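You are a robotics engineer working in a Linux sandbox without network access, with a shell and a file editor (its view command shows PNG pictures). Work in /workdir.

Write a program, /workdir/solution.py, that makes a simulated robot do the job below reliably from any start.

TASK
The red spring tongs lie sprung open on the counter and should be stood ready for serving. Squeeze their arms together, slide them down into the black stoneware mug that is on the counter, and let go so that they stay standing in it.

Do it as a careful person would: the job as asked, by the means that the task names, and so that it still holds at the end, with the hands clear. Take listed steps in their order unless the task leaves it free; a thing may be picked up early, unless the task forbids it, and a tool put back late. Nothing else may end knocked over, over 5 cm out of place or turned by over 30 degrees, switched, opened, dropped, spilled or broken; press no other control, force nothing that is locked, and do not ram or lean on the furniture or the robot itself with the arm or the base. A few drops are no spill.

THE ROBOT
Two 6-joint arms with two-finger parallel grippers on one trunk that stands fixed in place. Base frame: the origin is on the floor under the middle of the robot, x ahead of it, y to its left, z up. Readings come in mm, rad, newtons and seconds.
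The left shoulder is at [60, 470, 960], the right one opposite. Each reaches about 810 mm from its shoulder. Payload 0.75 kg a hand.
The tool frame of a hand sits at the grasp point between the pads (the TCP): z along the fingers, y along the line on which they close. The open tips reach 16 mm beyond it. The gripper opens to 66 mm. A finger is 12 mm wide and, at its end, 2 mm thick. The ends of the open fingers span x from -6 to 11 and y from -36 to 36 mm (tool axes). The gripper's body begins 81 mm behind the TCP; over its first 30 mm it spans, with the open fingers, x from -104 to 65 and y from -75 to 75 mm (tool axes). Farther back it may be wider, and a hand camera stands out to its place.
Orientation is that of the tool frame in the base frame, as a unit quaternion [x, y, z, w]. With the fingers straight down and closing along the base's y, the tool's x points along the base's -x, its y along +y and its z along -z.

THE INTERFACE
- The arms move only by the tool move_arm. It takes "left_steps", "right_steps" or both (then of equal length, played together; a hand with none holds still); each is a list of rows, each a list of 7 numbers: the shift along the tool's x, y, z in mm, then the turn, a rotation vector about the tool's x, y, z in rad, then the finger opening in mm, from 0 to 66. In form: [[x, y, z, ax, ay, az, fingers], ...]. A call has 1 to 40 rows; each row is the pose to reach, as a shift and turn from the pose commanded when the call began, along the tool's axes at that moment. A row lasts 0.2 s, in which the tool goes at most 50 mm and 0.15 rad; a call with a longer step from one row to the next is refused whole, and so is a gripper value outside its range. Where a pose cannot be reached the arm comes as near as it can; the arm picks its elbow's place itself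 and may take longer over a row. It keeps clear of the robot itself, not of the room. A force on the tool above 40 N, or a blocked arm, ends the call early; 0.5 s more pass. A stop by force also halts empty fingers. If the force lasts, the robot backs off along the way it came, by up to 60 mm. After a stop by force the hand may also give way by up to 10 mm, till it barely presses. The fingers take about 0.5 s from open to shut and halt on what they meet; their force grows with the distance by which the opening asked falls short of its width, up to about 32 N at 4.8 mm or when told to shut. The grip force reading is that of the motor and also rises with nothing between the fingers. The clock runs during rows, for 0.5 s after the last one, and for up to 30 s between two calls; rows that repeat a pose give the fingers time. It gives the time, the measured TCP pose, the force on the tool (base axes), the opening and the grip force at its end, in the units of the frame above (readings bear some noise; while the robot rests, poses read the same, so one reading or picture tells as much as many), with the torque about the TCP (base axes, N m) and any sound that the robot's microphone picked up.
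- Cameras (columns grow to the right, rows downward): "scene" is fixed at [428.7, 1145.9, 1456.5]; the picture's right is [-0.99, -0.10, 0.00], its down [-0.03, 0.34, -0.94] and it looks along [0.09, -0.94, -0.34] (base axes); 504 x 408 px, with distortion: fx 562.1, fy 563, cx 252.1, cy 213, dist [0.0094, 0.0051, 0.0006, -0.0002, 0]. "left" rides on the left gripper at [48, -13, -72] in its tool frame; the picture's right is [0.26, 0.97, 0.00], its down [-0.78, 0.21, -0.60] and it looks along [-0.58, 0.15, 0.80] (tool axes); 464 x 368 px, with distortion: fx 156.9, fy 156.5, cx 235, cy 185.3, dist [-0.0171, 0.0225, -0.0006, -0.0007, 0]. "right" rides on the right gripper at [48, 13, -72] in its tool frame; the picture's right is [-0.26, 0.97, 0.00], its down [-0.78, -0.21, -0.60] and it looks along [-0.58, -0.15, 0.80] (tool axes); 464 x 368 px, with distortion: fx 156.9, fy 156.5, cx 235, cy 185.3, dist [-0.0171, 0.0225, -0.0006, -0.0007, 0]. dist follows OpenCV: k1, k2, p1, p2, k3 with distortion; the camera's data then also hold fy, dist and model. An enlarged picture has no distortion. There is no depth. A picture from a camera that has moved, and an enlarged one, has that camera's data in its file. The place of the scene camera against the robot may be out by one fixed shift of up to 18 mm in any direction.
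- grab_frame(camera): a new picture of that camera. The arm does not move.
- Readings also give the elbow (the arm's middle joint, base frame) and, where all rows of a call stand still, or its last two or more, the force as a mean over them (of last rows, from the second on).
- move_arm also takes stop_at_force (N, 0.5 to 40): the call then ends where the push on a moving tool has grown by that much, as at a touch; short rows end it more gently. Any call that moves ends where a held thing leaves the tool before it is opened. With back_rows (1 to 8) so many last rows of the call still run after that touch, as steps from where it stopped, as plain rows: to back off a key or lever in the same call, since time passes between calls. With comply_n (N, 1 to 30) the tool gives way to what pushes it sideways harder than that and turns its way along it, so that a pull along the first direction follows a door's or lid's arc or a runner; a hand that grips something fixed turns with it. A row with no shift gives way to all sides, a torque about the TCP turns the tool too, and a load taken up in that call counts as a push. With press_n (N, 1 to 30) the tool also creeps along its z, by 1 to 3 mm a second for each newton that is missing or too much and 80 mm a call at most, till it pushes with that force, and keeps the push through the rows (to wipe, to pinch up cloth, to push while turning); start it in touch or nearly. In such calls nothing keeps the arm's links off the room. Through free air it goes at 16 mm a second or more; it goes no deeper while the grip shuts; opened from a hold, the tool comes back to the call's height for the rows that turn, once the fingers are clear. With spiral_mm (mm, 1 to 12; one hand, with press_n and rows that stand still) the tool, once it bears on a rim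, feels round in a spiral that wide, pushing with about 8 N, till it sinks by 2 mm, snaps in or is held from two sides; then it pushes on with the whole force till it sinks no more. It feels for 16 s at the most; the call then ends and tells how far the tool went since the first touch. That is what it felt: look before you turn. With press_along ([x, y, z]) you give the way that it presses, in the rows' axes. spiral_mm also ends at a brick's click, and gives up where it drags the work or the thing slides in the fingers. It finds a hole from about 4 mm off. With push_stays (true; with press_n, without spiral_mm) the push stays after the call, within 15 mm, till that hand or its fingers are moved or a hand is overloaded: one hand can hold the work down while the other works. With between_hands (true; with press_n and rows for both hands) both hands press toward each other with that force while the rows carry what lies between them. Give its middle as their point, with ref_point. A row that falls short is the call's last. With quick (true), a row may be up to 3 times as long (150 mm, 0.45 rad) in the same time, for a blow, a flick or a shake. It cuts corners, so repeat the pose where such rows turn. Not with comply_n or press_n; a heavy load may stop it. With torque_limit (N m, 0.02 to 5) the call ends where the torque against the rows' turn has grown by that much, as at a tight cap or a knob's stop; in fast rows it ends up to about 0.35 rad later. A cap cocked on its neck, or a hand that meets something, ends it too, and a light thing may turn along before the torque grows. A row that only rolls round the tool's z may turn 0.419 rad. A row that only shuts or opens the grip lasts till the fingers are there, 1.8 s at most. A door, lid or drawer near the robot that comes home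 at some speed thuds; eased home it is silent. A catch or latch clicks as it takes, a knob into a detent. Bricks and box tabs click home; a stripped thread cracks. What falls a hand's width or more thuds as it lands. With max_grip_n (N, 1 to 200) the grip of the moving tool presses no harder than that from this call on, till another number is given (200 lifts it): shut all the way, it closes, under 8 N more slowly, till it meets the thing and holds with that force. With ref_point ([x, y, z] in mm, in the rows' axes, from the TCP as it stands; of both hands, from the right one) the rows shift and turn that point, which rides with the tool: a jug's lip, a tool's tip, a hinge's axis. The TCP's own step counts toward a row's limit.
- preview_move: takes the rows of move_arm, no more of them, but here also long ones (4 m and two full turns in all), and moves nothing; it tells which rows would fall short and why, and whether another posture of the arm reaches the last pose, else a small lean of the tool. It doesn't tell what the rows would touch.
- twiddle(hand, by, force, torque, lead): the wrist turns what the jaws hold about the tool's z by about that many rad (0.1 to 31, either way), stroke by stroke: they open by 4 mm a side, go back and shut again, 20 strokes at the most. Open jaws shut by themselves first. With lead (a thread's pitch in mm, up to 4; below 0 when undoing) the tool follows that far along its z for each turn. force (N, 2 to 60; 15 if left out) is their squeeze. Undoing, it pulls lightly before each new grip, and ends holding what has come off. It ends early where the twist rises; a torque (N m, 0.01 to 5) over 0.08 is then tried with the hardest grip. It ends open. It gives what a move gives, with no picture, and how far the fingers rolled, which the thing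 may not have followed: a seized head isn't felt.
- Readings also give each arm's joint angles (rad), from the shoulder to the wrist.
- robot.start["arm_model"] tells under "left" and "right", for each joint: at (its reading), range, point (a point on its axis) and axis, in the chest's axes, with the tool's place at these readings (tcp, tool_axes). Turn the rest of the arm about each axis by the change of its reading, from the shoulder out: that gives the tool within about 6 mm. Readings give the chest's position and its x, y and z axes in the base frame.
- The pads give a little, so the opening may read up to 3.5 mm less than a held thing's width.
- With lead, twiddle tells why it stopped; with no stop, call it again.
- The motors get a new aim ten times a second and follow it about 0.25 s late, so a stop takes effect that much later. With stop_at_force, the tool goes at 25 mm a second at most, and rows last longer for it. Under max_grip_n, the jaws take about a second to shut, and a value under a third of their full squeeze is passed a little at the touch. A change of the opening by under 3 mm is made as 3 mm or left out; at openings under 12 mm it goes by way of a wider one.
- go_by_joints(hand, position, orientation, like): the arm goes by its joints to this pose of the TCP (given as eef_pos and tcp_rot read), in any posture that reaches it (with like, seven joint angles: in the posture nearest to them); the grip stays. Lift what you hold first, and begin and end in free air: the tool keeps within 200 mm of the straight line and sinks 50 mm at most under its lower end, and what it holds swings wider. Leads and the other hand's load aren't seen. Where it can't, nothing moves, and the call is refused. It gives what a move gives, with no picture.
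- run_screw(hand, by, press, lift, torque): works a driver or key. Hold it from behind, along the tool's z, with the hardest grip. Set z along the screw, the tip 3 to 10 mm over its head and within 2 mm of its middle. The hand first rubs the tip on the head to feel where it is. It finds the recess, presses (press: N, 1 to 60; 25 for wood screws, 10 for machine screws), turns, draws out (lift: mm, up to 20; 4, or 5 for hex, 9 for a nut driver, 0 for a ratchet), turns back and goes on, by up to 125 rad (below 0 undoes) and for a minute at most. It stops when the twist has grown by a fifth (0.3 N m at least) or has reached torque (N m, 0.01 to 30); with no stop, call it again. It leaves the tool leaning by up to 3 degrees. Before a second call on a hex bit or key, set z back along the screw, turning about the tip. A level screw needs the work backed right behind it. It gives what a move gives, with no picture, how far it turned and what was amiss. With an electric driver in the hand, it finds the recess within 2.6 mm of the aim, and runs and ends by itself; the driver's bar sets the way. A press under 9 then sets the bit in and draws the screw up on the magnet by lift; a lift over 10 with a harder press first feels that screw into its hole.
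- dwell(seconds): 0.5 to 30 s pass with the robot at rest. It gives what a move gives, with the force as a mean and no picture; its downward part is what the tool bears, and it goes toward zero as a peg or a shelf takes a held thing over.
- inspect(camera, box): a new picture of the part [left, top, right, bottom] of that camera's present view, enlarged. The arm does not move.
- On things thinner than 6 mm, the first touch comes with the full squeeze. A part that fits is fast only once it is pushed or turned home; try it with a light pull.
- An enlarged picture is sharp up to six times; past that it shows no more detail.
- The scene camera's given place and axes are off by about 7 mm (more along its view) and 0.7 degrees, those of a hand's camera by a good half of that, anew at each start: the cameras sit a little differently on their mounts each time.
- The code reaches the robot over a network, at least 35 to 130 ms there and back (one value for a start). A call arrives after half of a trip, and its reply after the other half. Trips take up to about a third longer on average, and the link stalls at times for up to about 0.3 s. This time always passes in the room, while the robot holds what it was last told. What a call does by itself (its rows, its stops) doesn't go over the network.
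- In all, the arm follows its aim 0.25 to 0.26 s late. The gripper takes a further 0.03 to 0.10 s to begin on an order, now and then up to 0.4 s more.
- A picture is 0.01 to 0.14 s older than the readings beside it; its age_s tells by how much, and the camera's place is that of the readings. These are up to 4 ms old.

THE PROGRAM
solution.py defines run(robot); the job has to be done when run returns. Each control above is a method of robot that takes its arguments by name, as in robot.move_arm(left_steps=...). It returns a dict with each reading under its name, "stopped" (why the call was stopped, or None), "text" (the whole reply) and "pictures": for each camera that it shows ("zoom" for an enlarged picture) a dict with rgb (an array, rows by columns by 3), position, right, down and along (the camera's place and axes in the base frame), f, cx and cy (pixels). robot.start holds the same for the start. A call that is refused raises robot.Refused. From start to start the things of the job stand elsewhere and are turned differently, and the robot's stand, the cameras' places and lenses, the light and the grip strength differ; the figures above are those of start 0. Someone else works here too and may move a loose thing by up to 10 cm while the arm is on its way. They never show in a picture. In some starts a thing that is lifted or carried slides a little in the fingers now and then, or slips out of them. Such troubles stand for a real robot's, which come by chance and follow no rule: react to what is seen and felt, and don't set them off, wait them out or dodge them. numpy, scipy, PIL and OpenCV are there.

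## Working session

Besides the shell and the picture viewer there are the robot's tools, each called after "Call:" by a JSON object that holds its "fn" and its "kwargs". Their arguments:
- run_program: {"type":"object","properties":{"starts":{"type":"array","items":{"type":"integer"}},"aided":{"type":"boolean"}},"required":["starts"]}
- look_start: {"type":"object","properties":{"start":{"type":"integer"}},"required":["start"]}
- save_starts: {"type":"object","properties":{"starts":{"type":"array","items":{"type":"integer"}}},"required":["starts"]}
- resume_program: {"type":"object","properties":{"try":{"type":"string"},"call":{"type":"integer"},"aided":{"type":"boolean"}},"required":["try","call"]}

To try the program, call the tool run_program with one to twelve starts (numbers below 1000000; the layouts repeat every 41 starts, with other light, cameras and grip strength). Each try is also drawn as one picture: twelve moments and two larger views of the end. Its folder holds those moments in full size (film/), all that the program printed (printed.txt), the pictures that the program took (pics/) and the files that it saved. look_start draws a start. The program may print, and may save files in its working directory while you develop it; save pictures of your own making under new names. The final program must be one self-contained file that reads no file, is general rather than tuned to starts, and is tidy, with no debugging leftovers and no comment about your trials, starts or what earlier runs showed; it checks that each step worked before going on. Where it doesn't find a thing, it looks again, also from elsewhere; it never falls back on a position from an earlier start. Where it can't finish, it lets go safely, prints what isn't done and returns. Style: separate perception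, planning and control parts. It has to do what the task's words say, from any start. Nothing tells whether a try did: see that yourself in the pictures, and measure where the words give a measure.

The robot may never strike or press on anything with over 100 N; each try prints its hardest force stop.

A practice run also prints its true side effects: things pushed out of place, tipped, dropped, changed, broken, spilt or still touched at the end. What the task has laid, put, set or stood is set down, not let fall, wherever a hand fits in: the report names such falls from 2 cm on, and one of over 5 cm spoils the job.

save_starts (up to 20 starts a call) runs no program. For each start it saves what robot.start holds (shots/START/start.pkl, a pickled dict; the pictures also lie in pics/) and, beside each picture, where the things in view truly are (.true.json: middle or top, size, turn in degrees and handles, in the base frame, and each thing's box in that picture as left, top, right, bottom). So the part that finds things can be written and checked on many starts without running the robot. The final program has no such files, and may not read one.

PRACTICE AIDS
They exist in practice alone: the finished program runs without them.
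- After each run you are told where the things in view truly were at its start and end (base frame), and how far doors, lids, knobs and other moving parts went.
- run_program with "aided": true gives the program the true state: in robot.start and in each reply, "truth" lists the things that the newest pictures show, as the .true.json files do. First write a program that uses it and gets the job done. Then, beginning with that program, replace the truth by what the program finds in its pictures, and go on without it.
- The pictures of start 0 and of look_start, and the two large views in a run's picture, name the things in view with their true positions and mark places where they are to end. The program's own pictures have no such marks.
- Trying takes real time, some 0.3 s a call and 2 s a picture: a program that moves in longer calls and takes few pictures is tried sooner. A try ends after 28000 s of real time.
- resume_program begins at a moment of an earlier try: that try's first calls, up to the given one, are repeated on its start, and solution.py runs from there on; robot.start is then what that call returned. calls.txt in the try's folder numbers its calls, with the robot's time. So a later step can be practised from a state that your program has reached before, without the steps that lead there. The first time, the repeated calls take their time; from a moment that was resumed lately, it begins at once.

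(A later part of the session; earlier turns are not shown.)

View /workdir/sheet0.png

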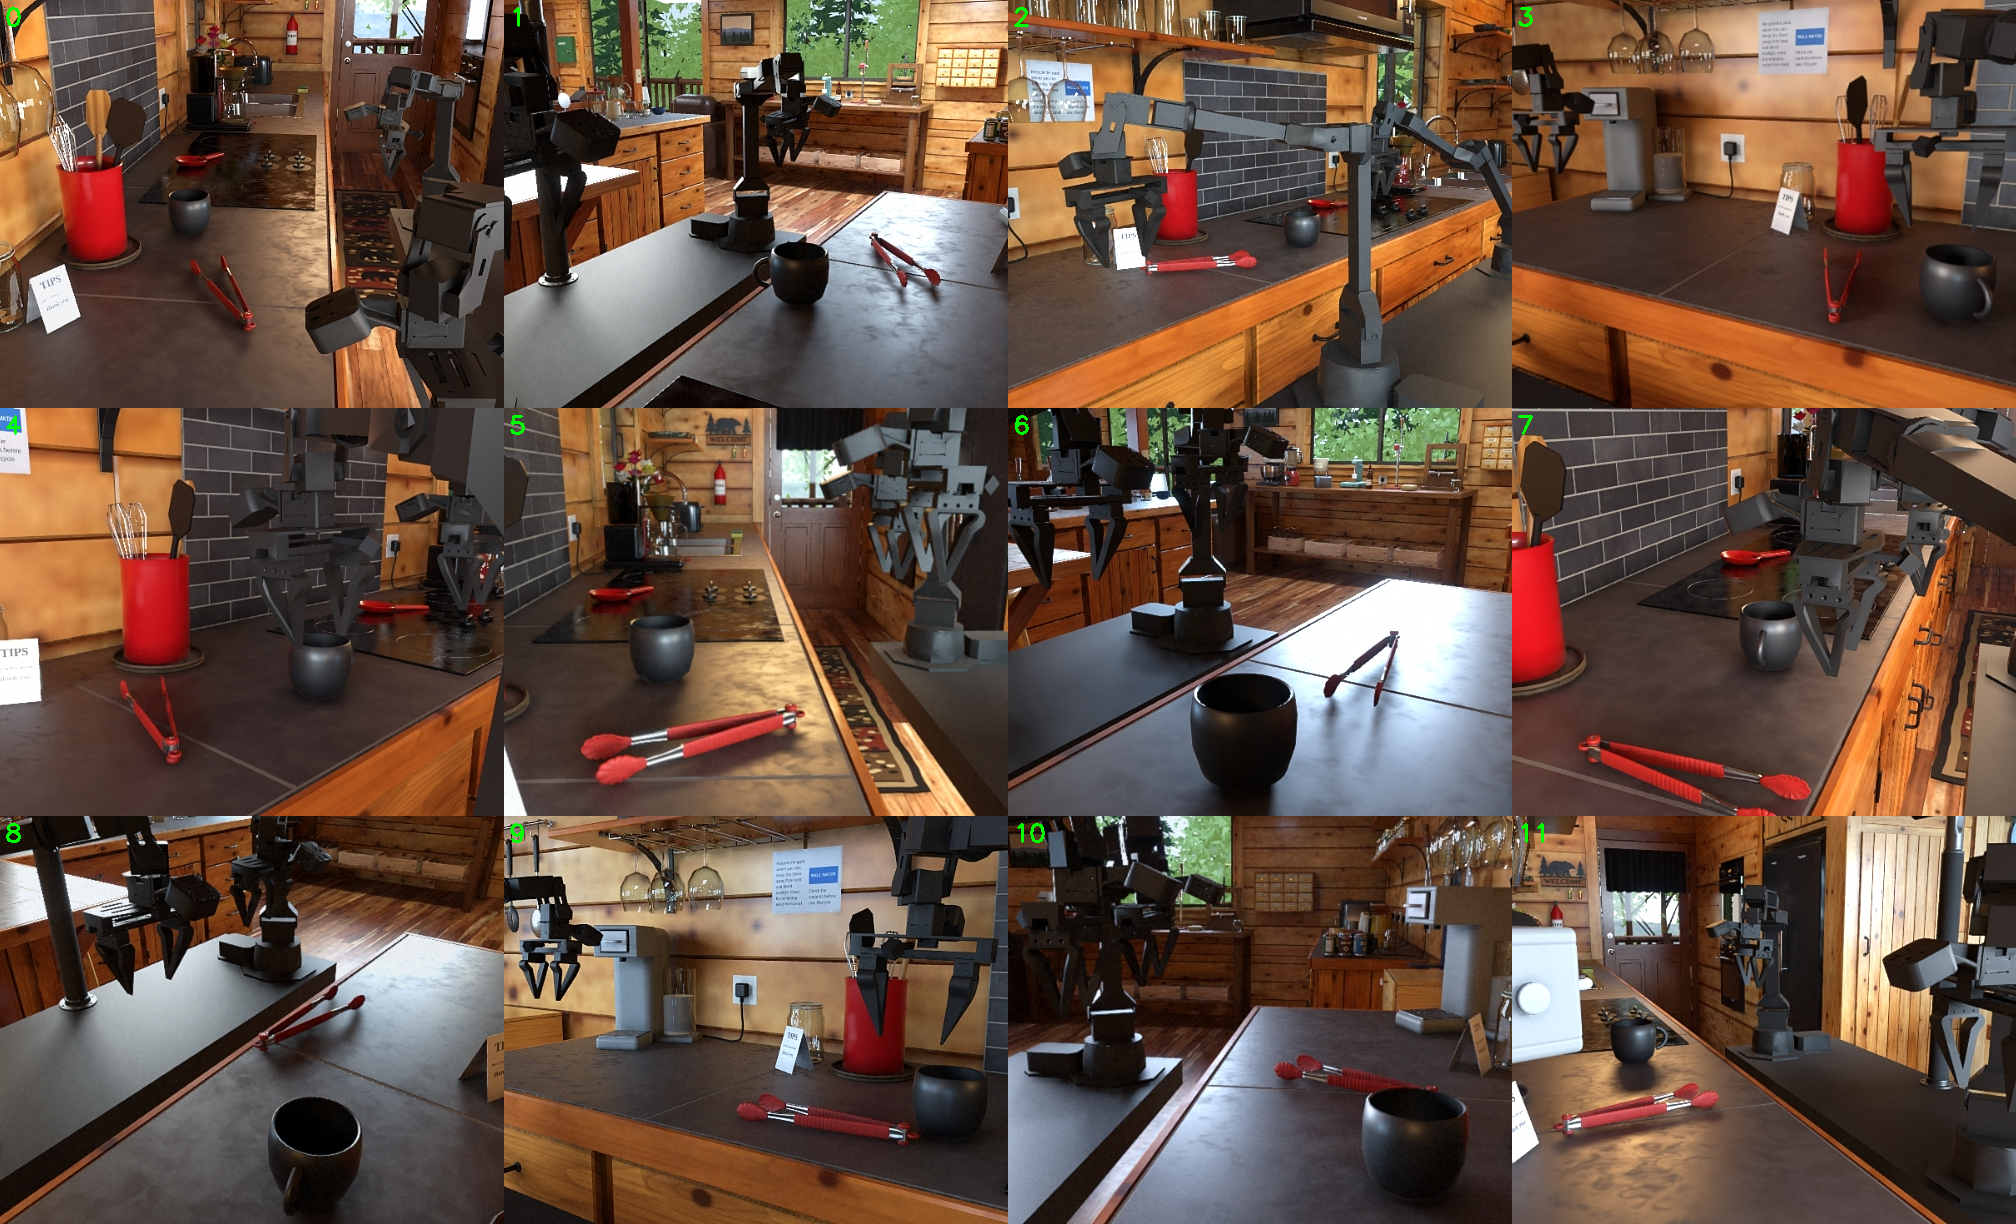

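View /workdir/sheet1.png

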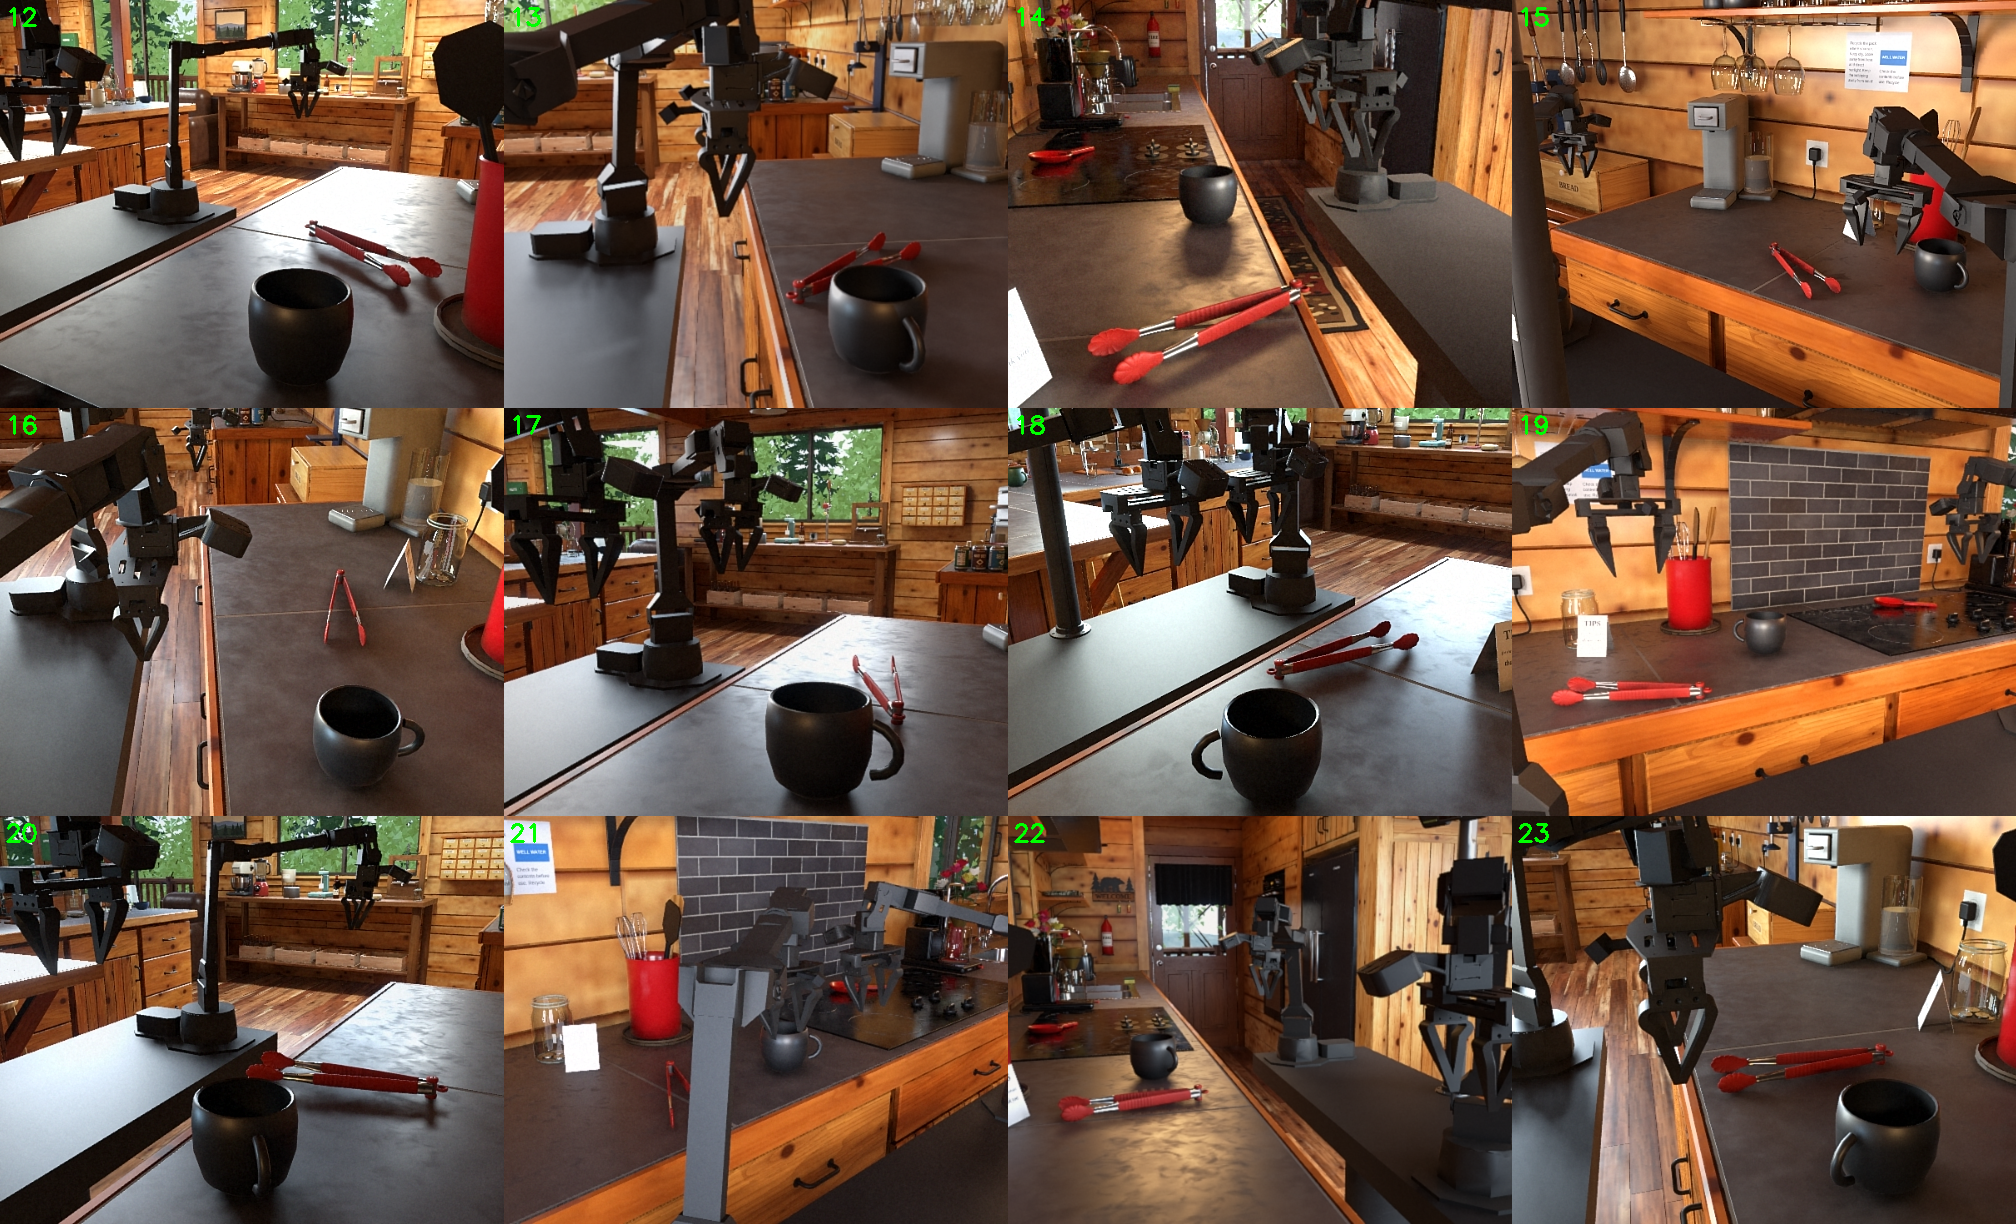

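View /workdir/sheet2.png

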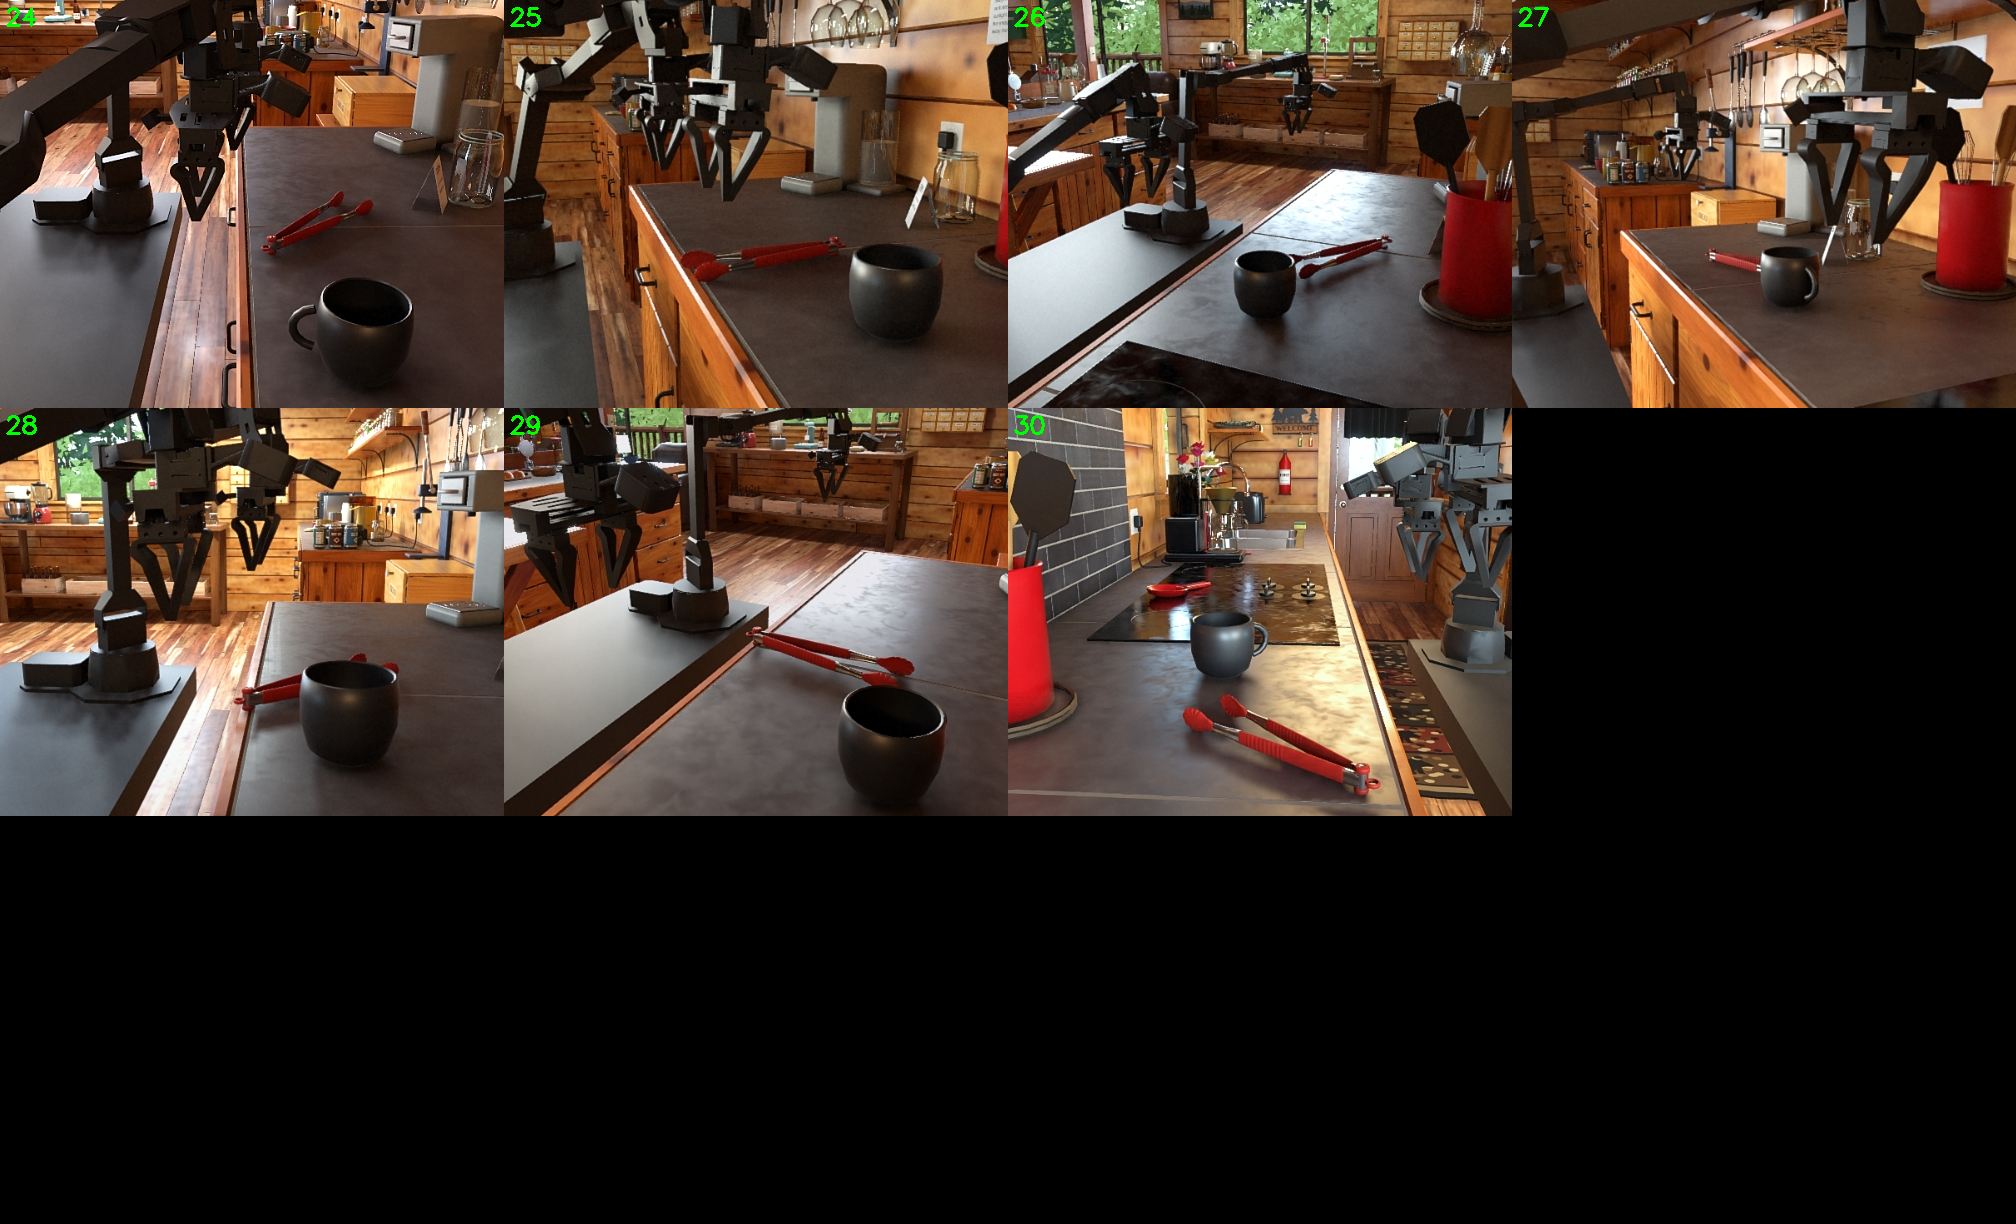

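```bash
mkdir -p /workdir/dev && cd /workdir/dev && cat > base.py <<'E'
import numpy as np, cv2, pickle, math
from scipy.spatial.transform import Rotation as Rot

def unit(v):
    v=np.asarray(v,float); return v/np.linalg.norm(v)
def pose_of(r,h):
    return np.array(r[h+'_eef_pos'],float), Rot.from_quat(r[h+'_tcp_rot']).as_matrix()
def cam_axes(p): return np.array([p['right'],p['down'],p['along']],float).T
def project(p,X):
    X=np.atleast_2d(X); c=(X-p['position'])@cam_axes(p)
    x,y=c[:,0]/c[:,2],c[:,1]/c[:,2]
    if p.get('dist') is not None:
        k1,k2,p1,p2,k3=p['dist']; r2=x*x+y*y; s=1+k1*r2+k2*r2*r2+k3*r2**3
        x,y=x*s+2*p1*x*y+p2*(r2+2*x*x), y*s+p1*(r2+2*y*y)+2*p2*x*y
    return np.c_[p['cx']+p['f']*x,p['cy']+p.get('fy',p['f'])*y]
LOG=[]
class Rec:
    def __init__(s,robot): s.r=robot; s.last=robot.start; LOG.append(('start',{},robot.start))
    def call(s,name,**k):
        out=getattr(s.r,name)(**k); LOG.append((name,k,out))
        if 'left_eef_pos' in out: s.last=out
        return out
    def move(s,h,p,R,gap,speed=30,turn=0.1,hold=0,**k):
        p0,R0=pose_of(s.last,h)
        d=R0.T@(np.asarray(p)-p0); w=Rot.from_matrix(R0.T@R).as_rotvec()
        n=int(min(38,max(1,np.ceil(np.linalg.norm(d)/speed),np.ceil(np.linalg.norm(w)/turn))))
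        rows=[[*(d*i/n),*(w*i/n),gap] for i in range(1,n+1)]
        rows+=[rows[-1]]*hold
        o=s.call('move_arm',**{h+'_steps':[[float(x) for x in r] for r in rows]},**k)
        p1,R1=pose_of(o,h)
        print('move',h,np.round(p,1),'err',np.round(p1-p,1),np.round(np.degrees(Rot.from_matrix(R1@R.T).as_rotvec()),1),'F',o[h+'_force'],'gap',o[h+'_finger_gap'],o[h+'_gripper_force'],o['stopped'],list(o['pictures']),o['clock'])
        return o
    def zoom(s,cam,pic,X,margin=10):
        uv=project(pic,X); lo=uv.min(0)-margin; hi=uv.max(0)+margin
        H,W=pic['rgb'].shape[:2]
        box=[int(max(0,lo[0])),int(max(0,lo[1])),int(min(W,hi[0])),int(min(H,hi[1]))]
        o=s.call('inspect',camera=cam,box=box)
        z=o['pictures']['zoom']; print('zoom',box,z['rgb'].shape,{a:b for a,b in z.items() if a!='rgb'})
        return o
def save(): pickle.dump(LOG,open('log.pkl','wb'))
def grasp_R(yaw,tilt):
    d=np.array([np.cos(yaw),np.sin(yaw),0]); up=np.array([0,0,1.])
    z=-up*np.cos(tilt)+d*np.sin(tilt); x=-d*np.cos(tilt)-up*np.sin(tilt)
    return np.c_[x,np.cross(z,x),z]
E
cat > e1.py <<'E'
def run(robot):
    r=Rec(robot)
    try:
        T={t['name']:t for t in robot.start['truth']} if isinstance(robot.start['truth'],list) else robot.start['truth']
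        print(robot.start['truth'])
        t=T['tongs']; c=np.array(t['centre']); yaw=np.radians(t['yaw']-8); h=np.array(t['handles'][0])
        d=np.array([np.cos(yaw),np.sin(yaw),0]); n=np.array([-d[1],d[0],0])
        sc=robot.start['pictures']['scene']
        r.zoom('scene',sc,[c+d*140,c-d*140,c+d*140-n*90])
        m=np.array(T['fat mug']['top'])
        r.zoom('scene',sc,[m+[70,70,0],m+[-70,-70,0],m+[70,-70,100],m+[-70,70,100]])
        R=grasp_R(yaw,np.radians(20))
        o=r.move('left',h+[0,0,170]-d*50,R,66,hold=2)
        print(o['text'])
        r.zoom('left',o['pictures']['left'],[c+d*140,c-d*140,c+d*140-n*90])
        o=r.move('left',h-R[:,2]*90,R,66,hold=2)
        r.zoom('left',o['pictures']['left'],[c+d*140,c-d*140,c+d*140-n*90])
        o=r.move('left',h-R[:,2]*45,R,66,hold=2)
        r.zoom('left',o['pictures']['left'],[c+d*140,c-d*140,c+d*140-n*90])
        r.zoom('scene',sc,[c+d*140,c-d*140,c+d*140-n*90,h+[0,0,150]])
        o=r.move('left',h+[0,0,5],R,66,speed=8,hold=2)
        r.zoom('scene',sc,[c+d*140,c-d*140,c+d*140-n*90,h+[0,0,150]])
        p,R=pose_of(o,'left')
        o=r.move('left',p,R,0,hold=4)
        print(o['text'])
        r.zoom('scene',sc,[c+d*140,c-d*140,c+d*140-n*90,h+[0,0,150]])
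        o=r.move('left',p+[0,0,50],R,0,speed=10,hold=2)
        print(o['text'],o['truth'])
        r.zoom('scene',sc,[c+d*140,c-d*140,c+d*140-n*90,h+[0,0,150]])
        o=r.move('left',p,R,0,speed=10,hold=2)
        o=r.move('left',*pose_of(o,'left'),66,hold=4)
        o=r.move('left',p+[0,0,150],R,66,hold=2)
    finally: save()
E
cat base.py e1.py > ../solution.py
```

```text
(no output)
```

Call:
{"fn": "run_program", "kwargs": {"starts": [4], "aided": true}}

```text
start 4: the program crashed; ended at 3 s after 3 calls; force stops 0; side effects: none; picture: runs/004_start4/film.png
truly, at the start (base frame, mm): tongs middle [607.0, 283.0, 935.0], turned -26.0 degrees; fat mug top [508.0, 5.0, 924.0], turned -98.0 degrees; stoneware mug middle [506.0, -12.0, 966.0], turned -98.0 degrees
truly, at the end (base frame, mm): tongs middle [607.0, 283.0, 935.0], turned -26.0 degrees; fat mug top [508.0, 5.0, 924.0], turned -98.0 degrees; stoneware mug middle [506.0, -12.0, 966.0], turned -98.0 degrees; tent card middle [842.0, 365.0, 968.0], turned -118.0 degrees; turner middle [808.0, 79.0, 1098.0], turned 169.0 degrees; whisk middle [869.0, 121.0, 1079.0], turned 180.0 degrees; utensil crock middle [855.0, 80.0, 1028.0], turned 180.0 degrees; tip jar middle [932.0, 385.0, 990.0], turned 180.0 degrees; woven trivet middle [850.0, 80.0, 924.0], turned 180.0 degrees; wooden spoon middle [855.0, 31.0, 1102.0], turned 180.0 degrees
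[{'name': 'tongs', 'centre': [607.0, 283.0, 935.0], 'size': [269.0, 45.0, 30.0], 'yaw': -26.0, 'tilt': 0, 'foot_top_z': [920.0, 950.0], 'handles': [[572.0, 284.0, 935.0]]}, {'name': 'fat mug', 'top': [508.0, 5.0, 924.0], 'size': [49.0, 49.0], 'yaw': -98.0}, {'name': 'stoneware mug', 'centre': [506.0, -12.0, 966.0], 'size': [140.0, 101.0, 92.0], 'yaw': -98.0, 'tilt': 0, 'foot_top_z': [920.0, 1012.0]}]
zoom [128, 266, 201, 368] (408, 504, 3) {'position': array([ -16.1,  699.1, 1246.7]), 'right': array([-0.7224, -0.6915,  0.    ]), 'down': array([-0.152 ,  0.1588, -0.9755]), 'along': array([ 0.6746, -0.7047, -0.2199]), 'f': 2174.7, 'cx': 603.4, 'cy': -212.5, 'age_s': 0.092}
zoom [243, 206, 380, 297] (408, 504, 3) {'position': array([ -16.1,  699.1, 1246.7]), 'right': array([-0.7224, -0.6915,  0.    ]), 'down': array([-0.152 ,  0.1588, -0.9755]), 'along': array([ 0.6746, -0.7047, -0.2199]), 'f': 1993.3, 'cx': 33.2, 'cy': 62.5, 'age_s': 0.109}
move left [ 530.5  312.  1105. ] err [-3.6  0.2 -2.4] [-0.2  0.4  0. ] F [-14.4, 4.7, -7.4] gap 65.9 0.0 None [] 2.7
clock: 2.7
left_eef_pos: [526.9, 312.2, 1102.6]
left_tcp_rot: [0.287, 0.942, -0.053, 0.163]
left_force: [-14.4, 4.7, -7.4]
left_mean force: [-15.07, 4.26, -7.59]
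left_moment: [-0.01, 0.39, -0.02]
left_finger_gap: 65.9
left_gripper_force: 0.0
left_joint angles: [0.281, 0.255, 0.0, 1.129, 0.11, 1.429, -0.309]
left_elbow: [188.1, 432.7, 1235.1]
right_eef_pos: [288.5, -35.1, 1110.1]
right_tcp_rot: [-0.001, 1.0, -0.002, -0.001]
right_force: [5.8, 10.0, 7.7]
right_mean force: [5.22, 10.77, 7.78]
right_moment: [-0.33, 0.17, -0.02]
right_finger_gap: 65.9
right_gripper_force: 0.0
right_joint angles: [1.086, 0.677, 0.0, 0.358, 0.002, 2.112, 1.084]
right_elbow: [169.3, -263.0, 1157.1]
left joints allow a turn about the tool's z of: [2.618, -3.316]
chest position: [-0.1, -0.1, 959.9]
chest axes: [[1.0, 0.0, 0.0], [0.0, 1.0, 0.0], [0.0, 0.0, 1.0]]
Traceback (most recent call last):
  File "solution.py", line 59, in run
    r.zoom('left',o['pictures']['left'],[c+d*140,c-d*140,c+d*140-n*90])
                  ~~~~~~~~~~~~~^^^^^^^^
KeyError: 'left'
```

Call:
{"fn": "run_program", "kwargs": {"starts": [4], "aided": true}}

```text
start 4: the program ran to its end; ended at 18 s after 21 calls; force stops 0; side effects: none; picture: runs/005_start4/film.png
truly, at the start (base frame, mm): tongs middle [607.0, 283.0, 935.0], turned -26.0 degrees; fat mug top [508.0, 5.0, 924.0], turned -98.0 degrees; stoneware mug middle [506.0, -12.0, 966.0], turned -98.0 degrees
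truly, at the end (base frame, mm): tongs middle [565.0, 227.0, 935.0], turned -2.0 degrees; fat mug top [508.0, 5.0, 924.0], turned -98.0 degrees; stoneware mug middle [506.0, -12.0, 966.0], turned -98.0 degrees; turner middle [808.0, 79.0, 1098.0], turned 169.0 degrees; tent card middle [842.0, 365.0, 968.0], turned -118.0 degrees; whisk middle [869.0, 121.0, 1079.0], turned 180.0 degrees; utensil crock middle [855.0, 80.0, 1028.0], turned 180.0 degrees; wooden spoon middle [855.0, 31.0, 1102.0], turned 180.0 degrees; woven trivet middle [850.0, 80.0, 924.0], turned 180.0 degrees; tip jar middle [932.0, 385.0, 990.0], turned 180.0 degrees; whisk middle [899.0, 76.0, 1080.0], turned -178.0 degrees
truly, parts that move: top cutlery drawer slides from 0 (shut) to 420 (open) mm: 0 at the start, 0 to 0 on the way, 0 at the end; coffee drawer slides from 0 (shut) to 420 (open) mm: 0 at the start, 0 to 0 on the way, 0 at the end
ngs', 'centre': [565.0, 227.0, 935.0], 'size': [269.0, 45.0, 30.0], 'yaw': -2.0, 'tilt': 0, 'foot_top_z': [920.0, 950.0], 'handles': [[533.0, 214.0, 935.0]]}, {'name': 'fat mug', 'top': [508.0, 5.0, 924.0], 'size': [49.0, 49.0], 'yaw': -98.0}, {'name': 'stoneware mug', 'centre': [506.0, -12.0, 966.0], 'size': [140.0, 101.0, 92.0], 'yaw': -98.0, 'tilt': 0, 'foot_top_z': [920.0, 1012.0]}, {'name': 'tent card', 'centre': [842.0, 365.0, 968.0], 'size': [70.0, 60.0, 96.0], 'yaw': -118.0, 'tilt': 0, 'foot_top_z': [920.0, 1016.0]}, {'name': 'top cutlery drawer', 'centre': [536.0, 60.0, 718.0], 'handles': [[296.0, 60.0, 742.0]], 'moves': 'slides', 'axis': [-1.0, 0.0, 0.0], 'now': 0.0, 'shut_open': [0.0, 420.0]}, {'name': 'woven trivet', 'centre': [850.0, 80.0, 924.0], 'size': [170.0, 170.0, 8.0], 'yaw': 180.0, 'tilt': 0, 'foot_top_z': [920.0, 928.0]}, {'name':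 'turner', 'centre': [808.0, 79.0, 1098.0], 'size': [76.0, 13.0, 343.0], 'yaw': 169.0, 'tilt': 18, 'foot_top_z': [923.0, 1273.0]}, {'name': 'utensil crock', 'centre': [855.0, 80.0, 1028.0], 'size': [138.0, 131.0, 201.0], 'yaw': 180.0, 'tilt': 0, 'foot_top_z': [928.0, 1129.0]}, {'name': 'tip jar', 'centre': [932.0, 385.0, 990.0], 'size': [92.0, 88.0, 140.0], 'yaw': 180.0, 'tilt': 0, 'foot_top_z': [920.0, 1060.0]}, {'name': 'whisk', 'centre': [869.0, 121.0, 1079.0], 'size': [40.0, 40.0, 296.0], 'yaw': 180.0, 'tilt': 11, 'foot_top_z': [929.0, 1230.0]}, {'name': 'wooden spoon', 'centre': [855.0, 31.0, 1102.0], 'size': [50.0, 13.0, 343.0], 'yaw': 180.0, 'tilt': 11, 'foot_top_z': [933.0, 1272.0]}, {'name': 'coffee drawer', 'centre': [536.0, 652.0, 747.0], 'handles': [[296.0, 652.0, 767.0]], 'moves': 'slides', 'axis': [-1.0, 0.0, 0.0], 'now': 0.0, 'shut_open': [0.0, 420.0]}, {'name': 'whisk', 'centre': [899.0, 76.0, 1080.0], 'size': [40.0, 40.0, 296.0], 'yaw': -178.0, 'tilt': 10, 'foot_top_z': [930.0, 1229.0]}]
zoom [128, 204, 201, 368] (408, 504, 3) {'position': array([ -16.1,  699.1, 1246.7]), 'right': array([-0.7224, -0.6915,  0.    ]), 'down': array([-0.152 ,  0.1588, -0.9755]), 'along': array([ 0.6746, -0.7047, -0.2199]), 'f': 1352.1, 'cx': 470.5, 'cy': 22.3, 'age_s': 0.11}
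move left [572.1 285.  940.7] err [3.7 0.5 8.3] [ 0.1 -0.6 -0.1] F [18.2, -6.0, 2.1] gap 0.0 16.0 None [] 13.7
move left [575.8 285.5 949. ] err [ 0.3 -0.5  0.1] [-0.2 -0.2 -0. ] F [9.1, -1.5, 3.8] gap 65.9 0.1 None [] 16.5
move left [ 572.1  285.  1090.7] err [-5.1  1.8 13.2] [-0.3 -1.6 -0.3] F [-21.0, 7.9, -12.7] gap 65.9 0.1 None [] 18.4
```

```bash
cd /workdir; grep -E "^move" runs/005_start4/printed.txt; ls runs/005_start4/pics; cat runs/005_start4/calls.txt | cut -c1-150; cat > dev/mont.py <<'E'
import sys,cv2,numpy as np,os
out=sys.argv[1]; n=int(sys.argv[2]); fs=sys.argv[3:]
ims=[]
for f in fs:
    im=cv2.imread(f); c=np.zeros((408,504,3),np.uint8); 
    s=min(408/im.shape[0],504/im.shape[1],1); im=cv2.resize(im,None,fx=s,fy=s,interpolation=cv2.INTER_AREA)
    c[:im.shape[0],:im.shape[1]]=im
    cv2.putText(c,'/'.join(f.split('/')[-3::2]),(5,15),0,0.5,(0,255,0),1); ims.append(c)
while len(ims)%n: ims.append(ims[0]*0)
cv2.imwrite(out,np.vstack([np.hstack(ims[k:k+n]) for k in range(0,len(ims),n)]))
E
python3 dev/mont.py m.png 4 $(ls runs/005_start4/pics/*.png | grep -v 000_)
```

```text
move left [ 530.5  312.  1105. ] err [-3.6  0.2 -2.9] [-0.1  0.5  0.1] F [-15.9, 4.3, -8.0] gap 65.9 0.0 None [] 2.7
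move left [ 546.5  301.2 1019.6] err [ 3.8 -0.8  7.9] [-0.3 -0.8  0.1] F [2.9, -0.6, 6.2] gap 65.9 0.1 None [] 4.3
move left [559.2 292.6 977.3] err [ 0.4 -0.  -0.5] [ 0.2  0.1 -0.2] F [2.2, 0.2, 6.4] gap 65.9 0.1 None [] 5.8
move left [572. 284. 940.] err [0.1 1.  0.7] [ 0.2  0.1 -0.2] F [-3.4, 1.7, 3.8] gap 65.9 0.0 None [] 7.9
move left [572.1 285.  940.7] err [-0.1 -0.5 -1.8] [-0.2  0.1  0.3] F [-9.3, 2.3, -0.1] gap 0.0 15.8 None [] 9.9
move left [572.1 285.  990.7] err [ -1.8  -0.7 -24.1] [0.5 2.3 0.1] F [0.6, 0.4, -7.5] gap 0.0 15.9 None [] 12.1
move left [572.1 285.  940.7] err [3.7 0.5 8.3] [ 0.1 -0.6 -0.1] F [18.2, -6.0, 2.1] gap 0.0 16.0 None [] 13.7
move left [575.8 285.5 949. ] err [ 0.3 -0.5  0.1] [-0.2 -0.2 -0. ] F [9.1, -1.5, 3.8] gap 65.9 0.1 None [] 16.5
move left [ 572.1  285.  1090.7] err [-5.1  1.8 13.2] [-0.3 -1.6 -0.3] F [-21.0, 7.9, -12.7] gap 65.9 0.1 None [] 18.4
000_left.json
000_left.png
000_right.json
000_right.png
000_scene.json
000_scene.png
001_zoom.json
001_zoom.png
002_zoom.json
002_zoom.png
004_left.json
004_left.png
005_zoom.json
005_zoom.png
007_left.json
007_left.png
008_zoom.json
008_zoom.png
011_left.json
011_left.png
012_zoom.json
012_zoom.png
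013_zoom.json
013_zoom.png
015_zoom.json
015_zoom.png
017_zoom.json
017_zoom.png
020_zoom.json
020_zoom.png
1 0.1 s inspect
2 0.1 s inspect
3 2.7 s move_arm
4 2.7 s grab_frame
5 2.8 s inspect
6 4.3 s move_arm
7 4.3 s grab_frame
8 4.4 s inspect
9 5.8 s move_arm
10 5.8 s grab_frame
11 5.8 s inspect
12 5.9 s inspect
13 7.9 s move_arm
14 7.9 s inspect
15 9.9 s move_arm
16 9.9 s inspect
17 12.1 s move_arm
18 12.1 s inspect
19 13.7 s move_arm
20 16.5 s move_arm
21 18.4 s move_arm
```

View /workdir/m.png

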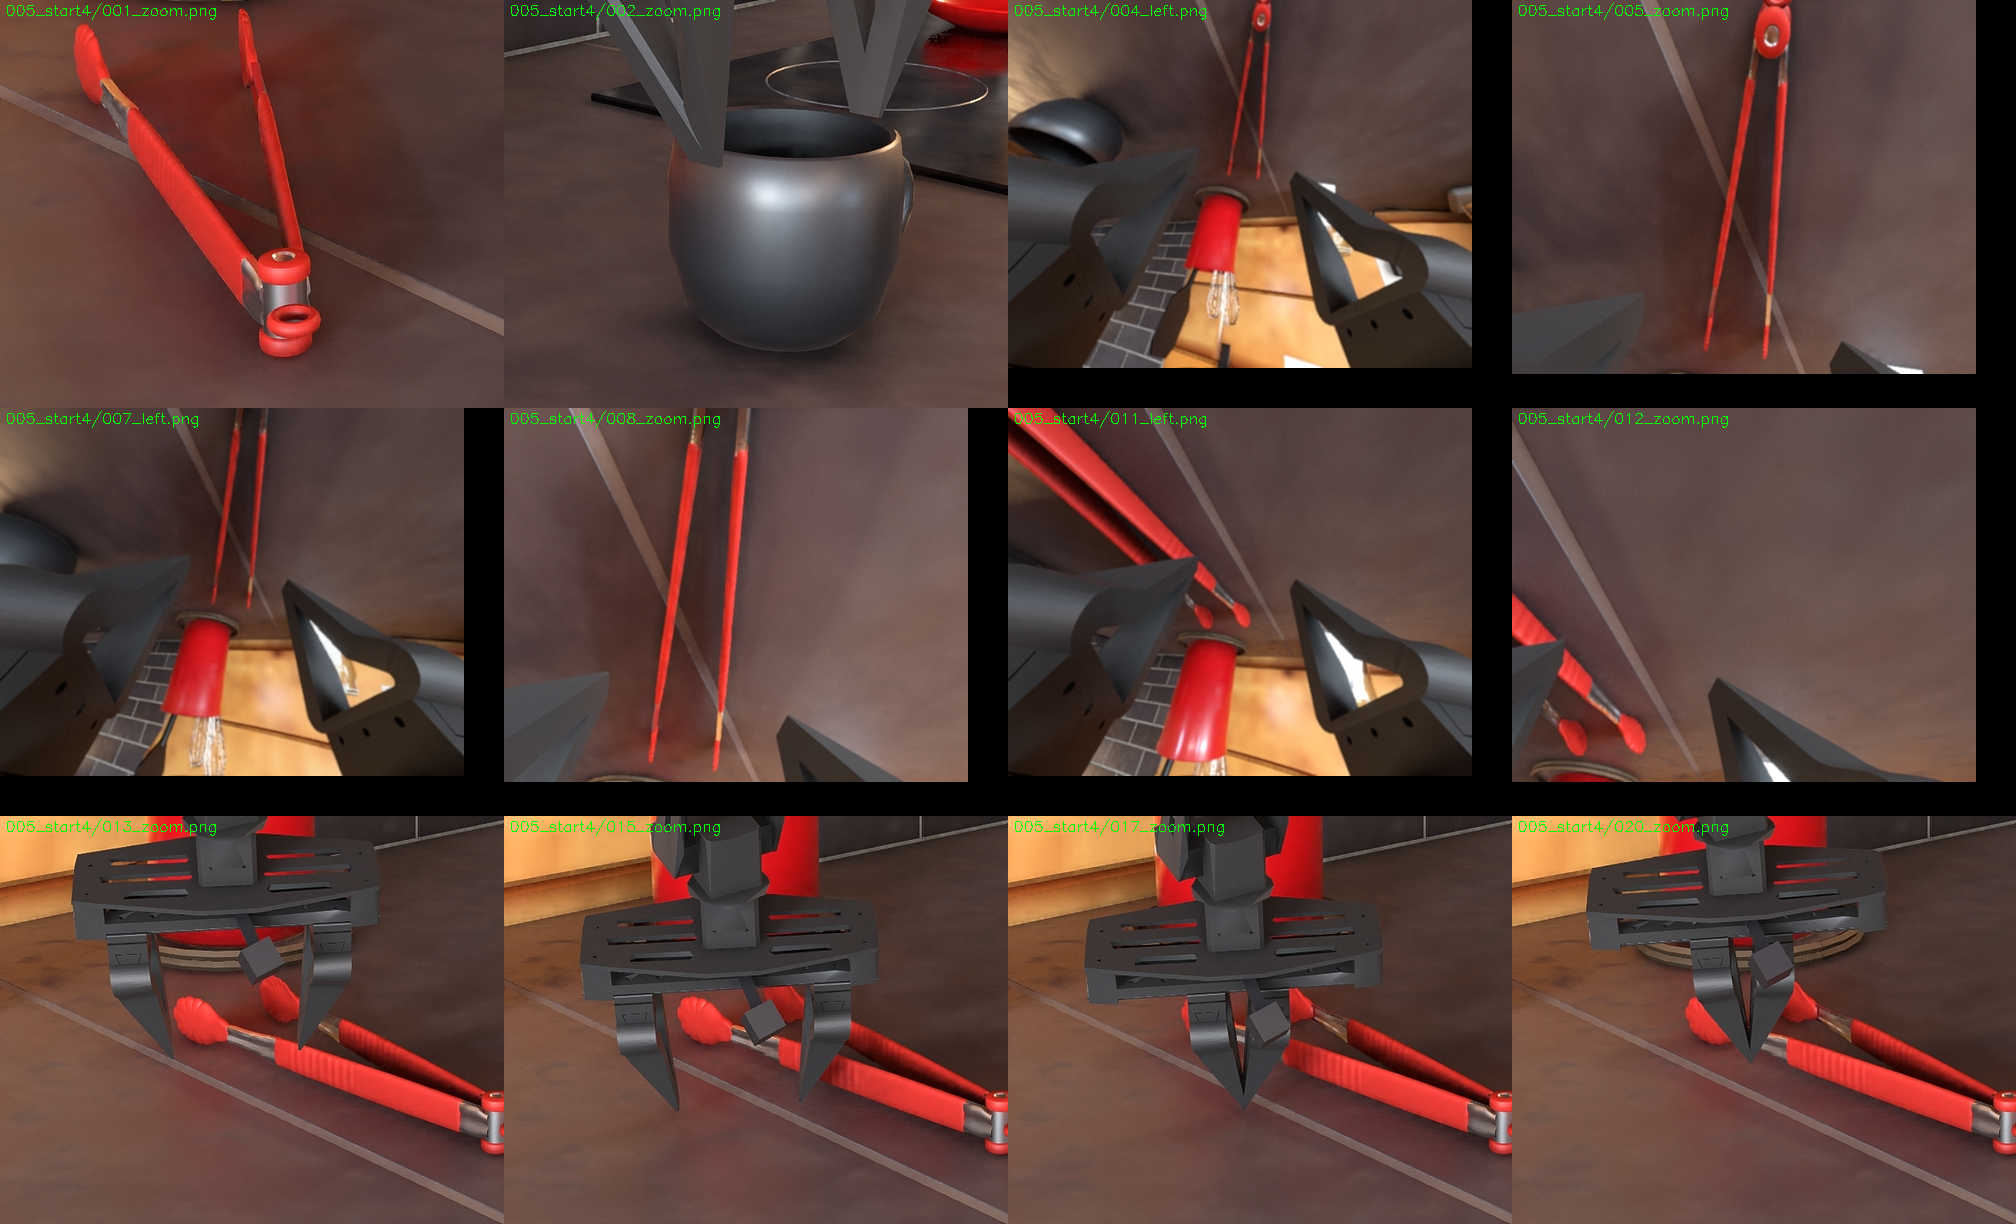

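View /workdir/runs/005_start4/film.png

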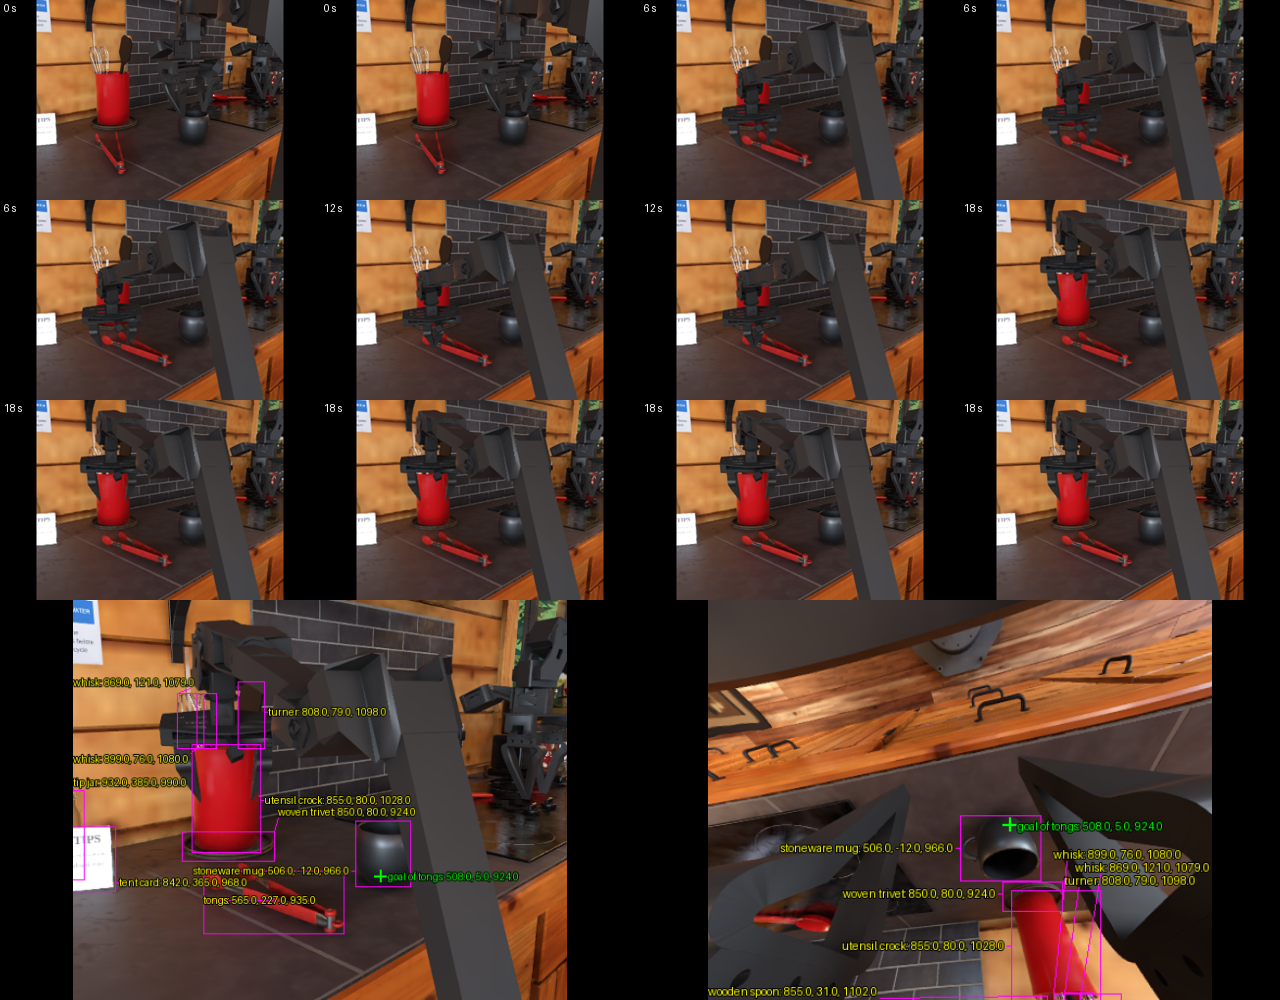

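```bash
cd /workdir/dev; cat > rect.py <<'E'
from base import *
import json
def load(run,name):
    p=json.load(open(f'../runs/{run}/pics/{name}.json')); p={k:(np.array(v) if isinstance(v,list) else v) for k,v in p.items()}
    p['rgb']=cv2.imread(f'../runs/{run}/pics/{name}.png')[:,:,::-1].copy(); return p
def rectify(p,o,a,b,ra,rb,s):
    A,B=np.meshgrid(np.arange(*ra,1/s),np.arange(*rb,1/s))
    X=o+A[...,None]*a+B[...,None]*b
    uv=project(p,X.reshape(-1,3)).reshape(*A.shape,2).astype(np.float32)
    im=cv2.remap(p['rgb'],uv[...,0],uv[...,1],cv2.INTER_CUBIC)[:,:,::-1].copy()
    for x in range(int(np.ceil(ra[0]/20))*20,ra[1],20):
        u=int((x-ra[0])*s); cv2.line(im,(u,0),(u,8),(0,255,0)); cv2.putText(im,str(x),(u-10,20),0,0.4,(0,255,0))
    for y in range(int(np.ceil(rb[0]/20))*20,rb[1],20):
        v=int((y-rb[0])*s); cv2.line(im,(0,v),(8,v),(0,255,0)); cv2.putText(im,str(y),(10,v+4),0,0.4,(0,255,0))
    return im
if __name__=='__main__':
    ims=[]
    y=np.radians(-26); a=np.array([np.cos(y),np.sin(y),0]); b=np.array([a[1],-a[0],0])
    for n in ['004_left','005_zoom']:
        ims.append(rectify(load('005_start4',n),np.array([607,283,940.]),a,b,(-170,170),(-40,110),4))
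    y=np.radians(-2); a=np.array([np.cos(y),np.sin(y),0])
    ims.append(rectify(load('005_start4','020_zoom'),np.array([565,227,935.])+np.array([-a[1],a[0],0])*15,a,np.array([0,0,-1.]),(-170,170),(-40,40),4))
    cv2.imwrite('../m.png',np.vstack(ims))
E
python3 rect.py
```

```text
(no output)
```

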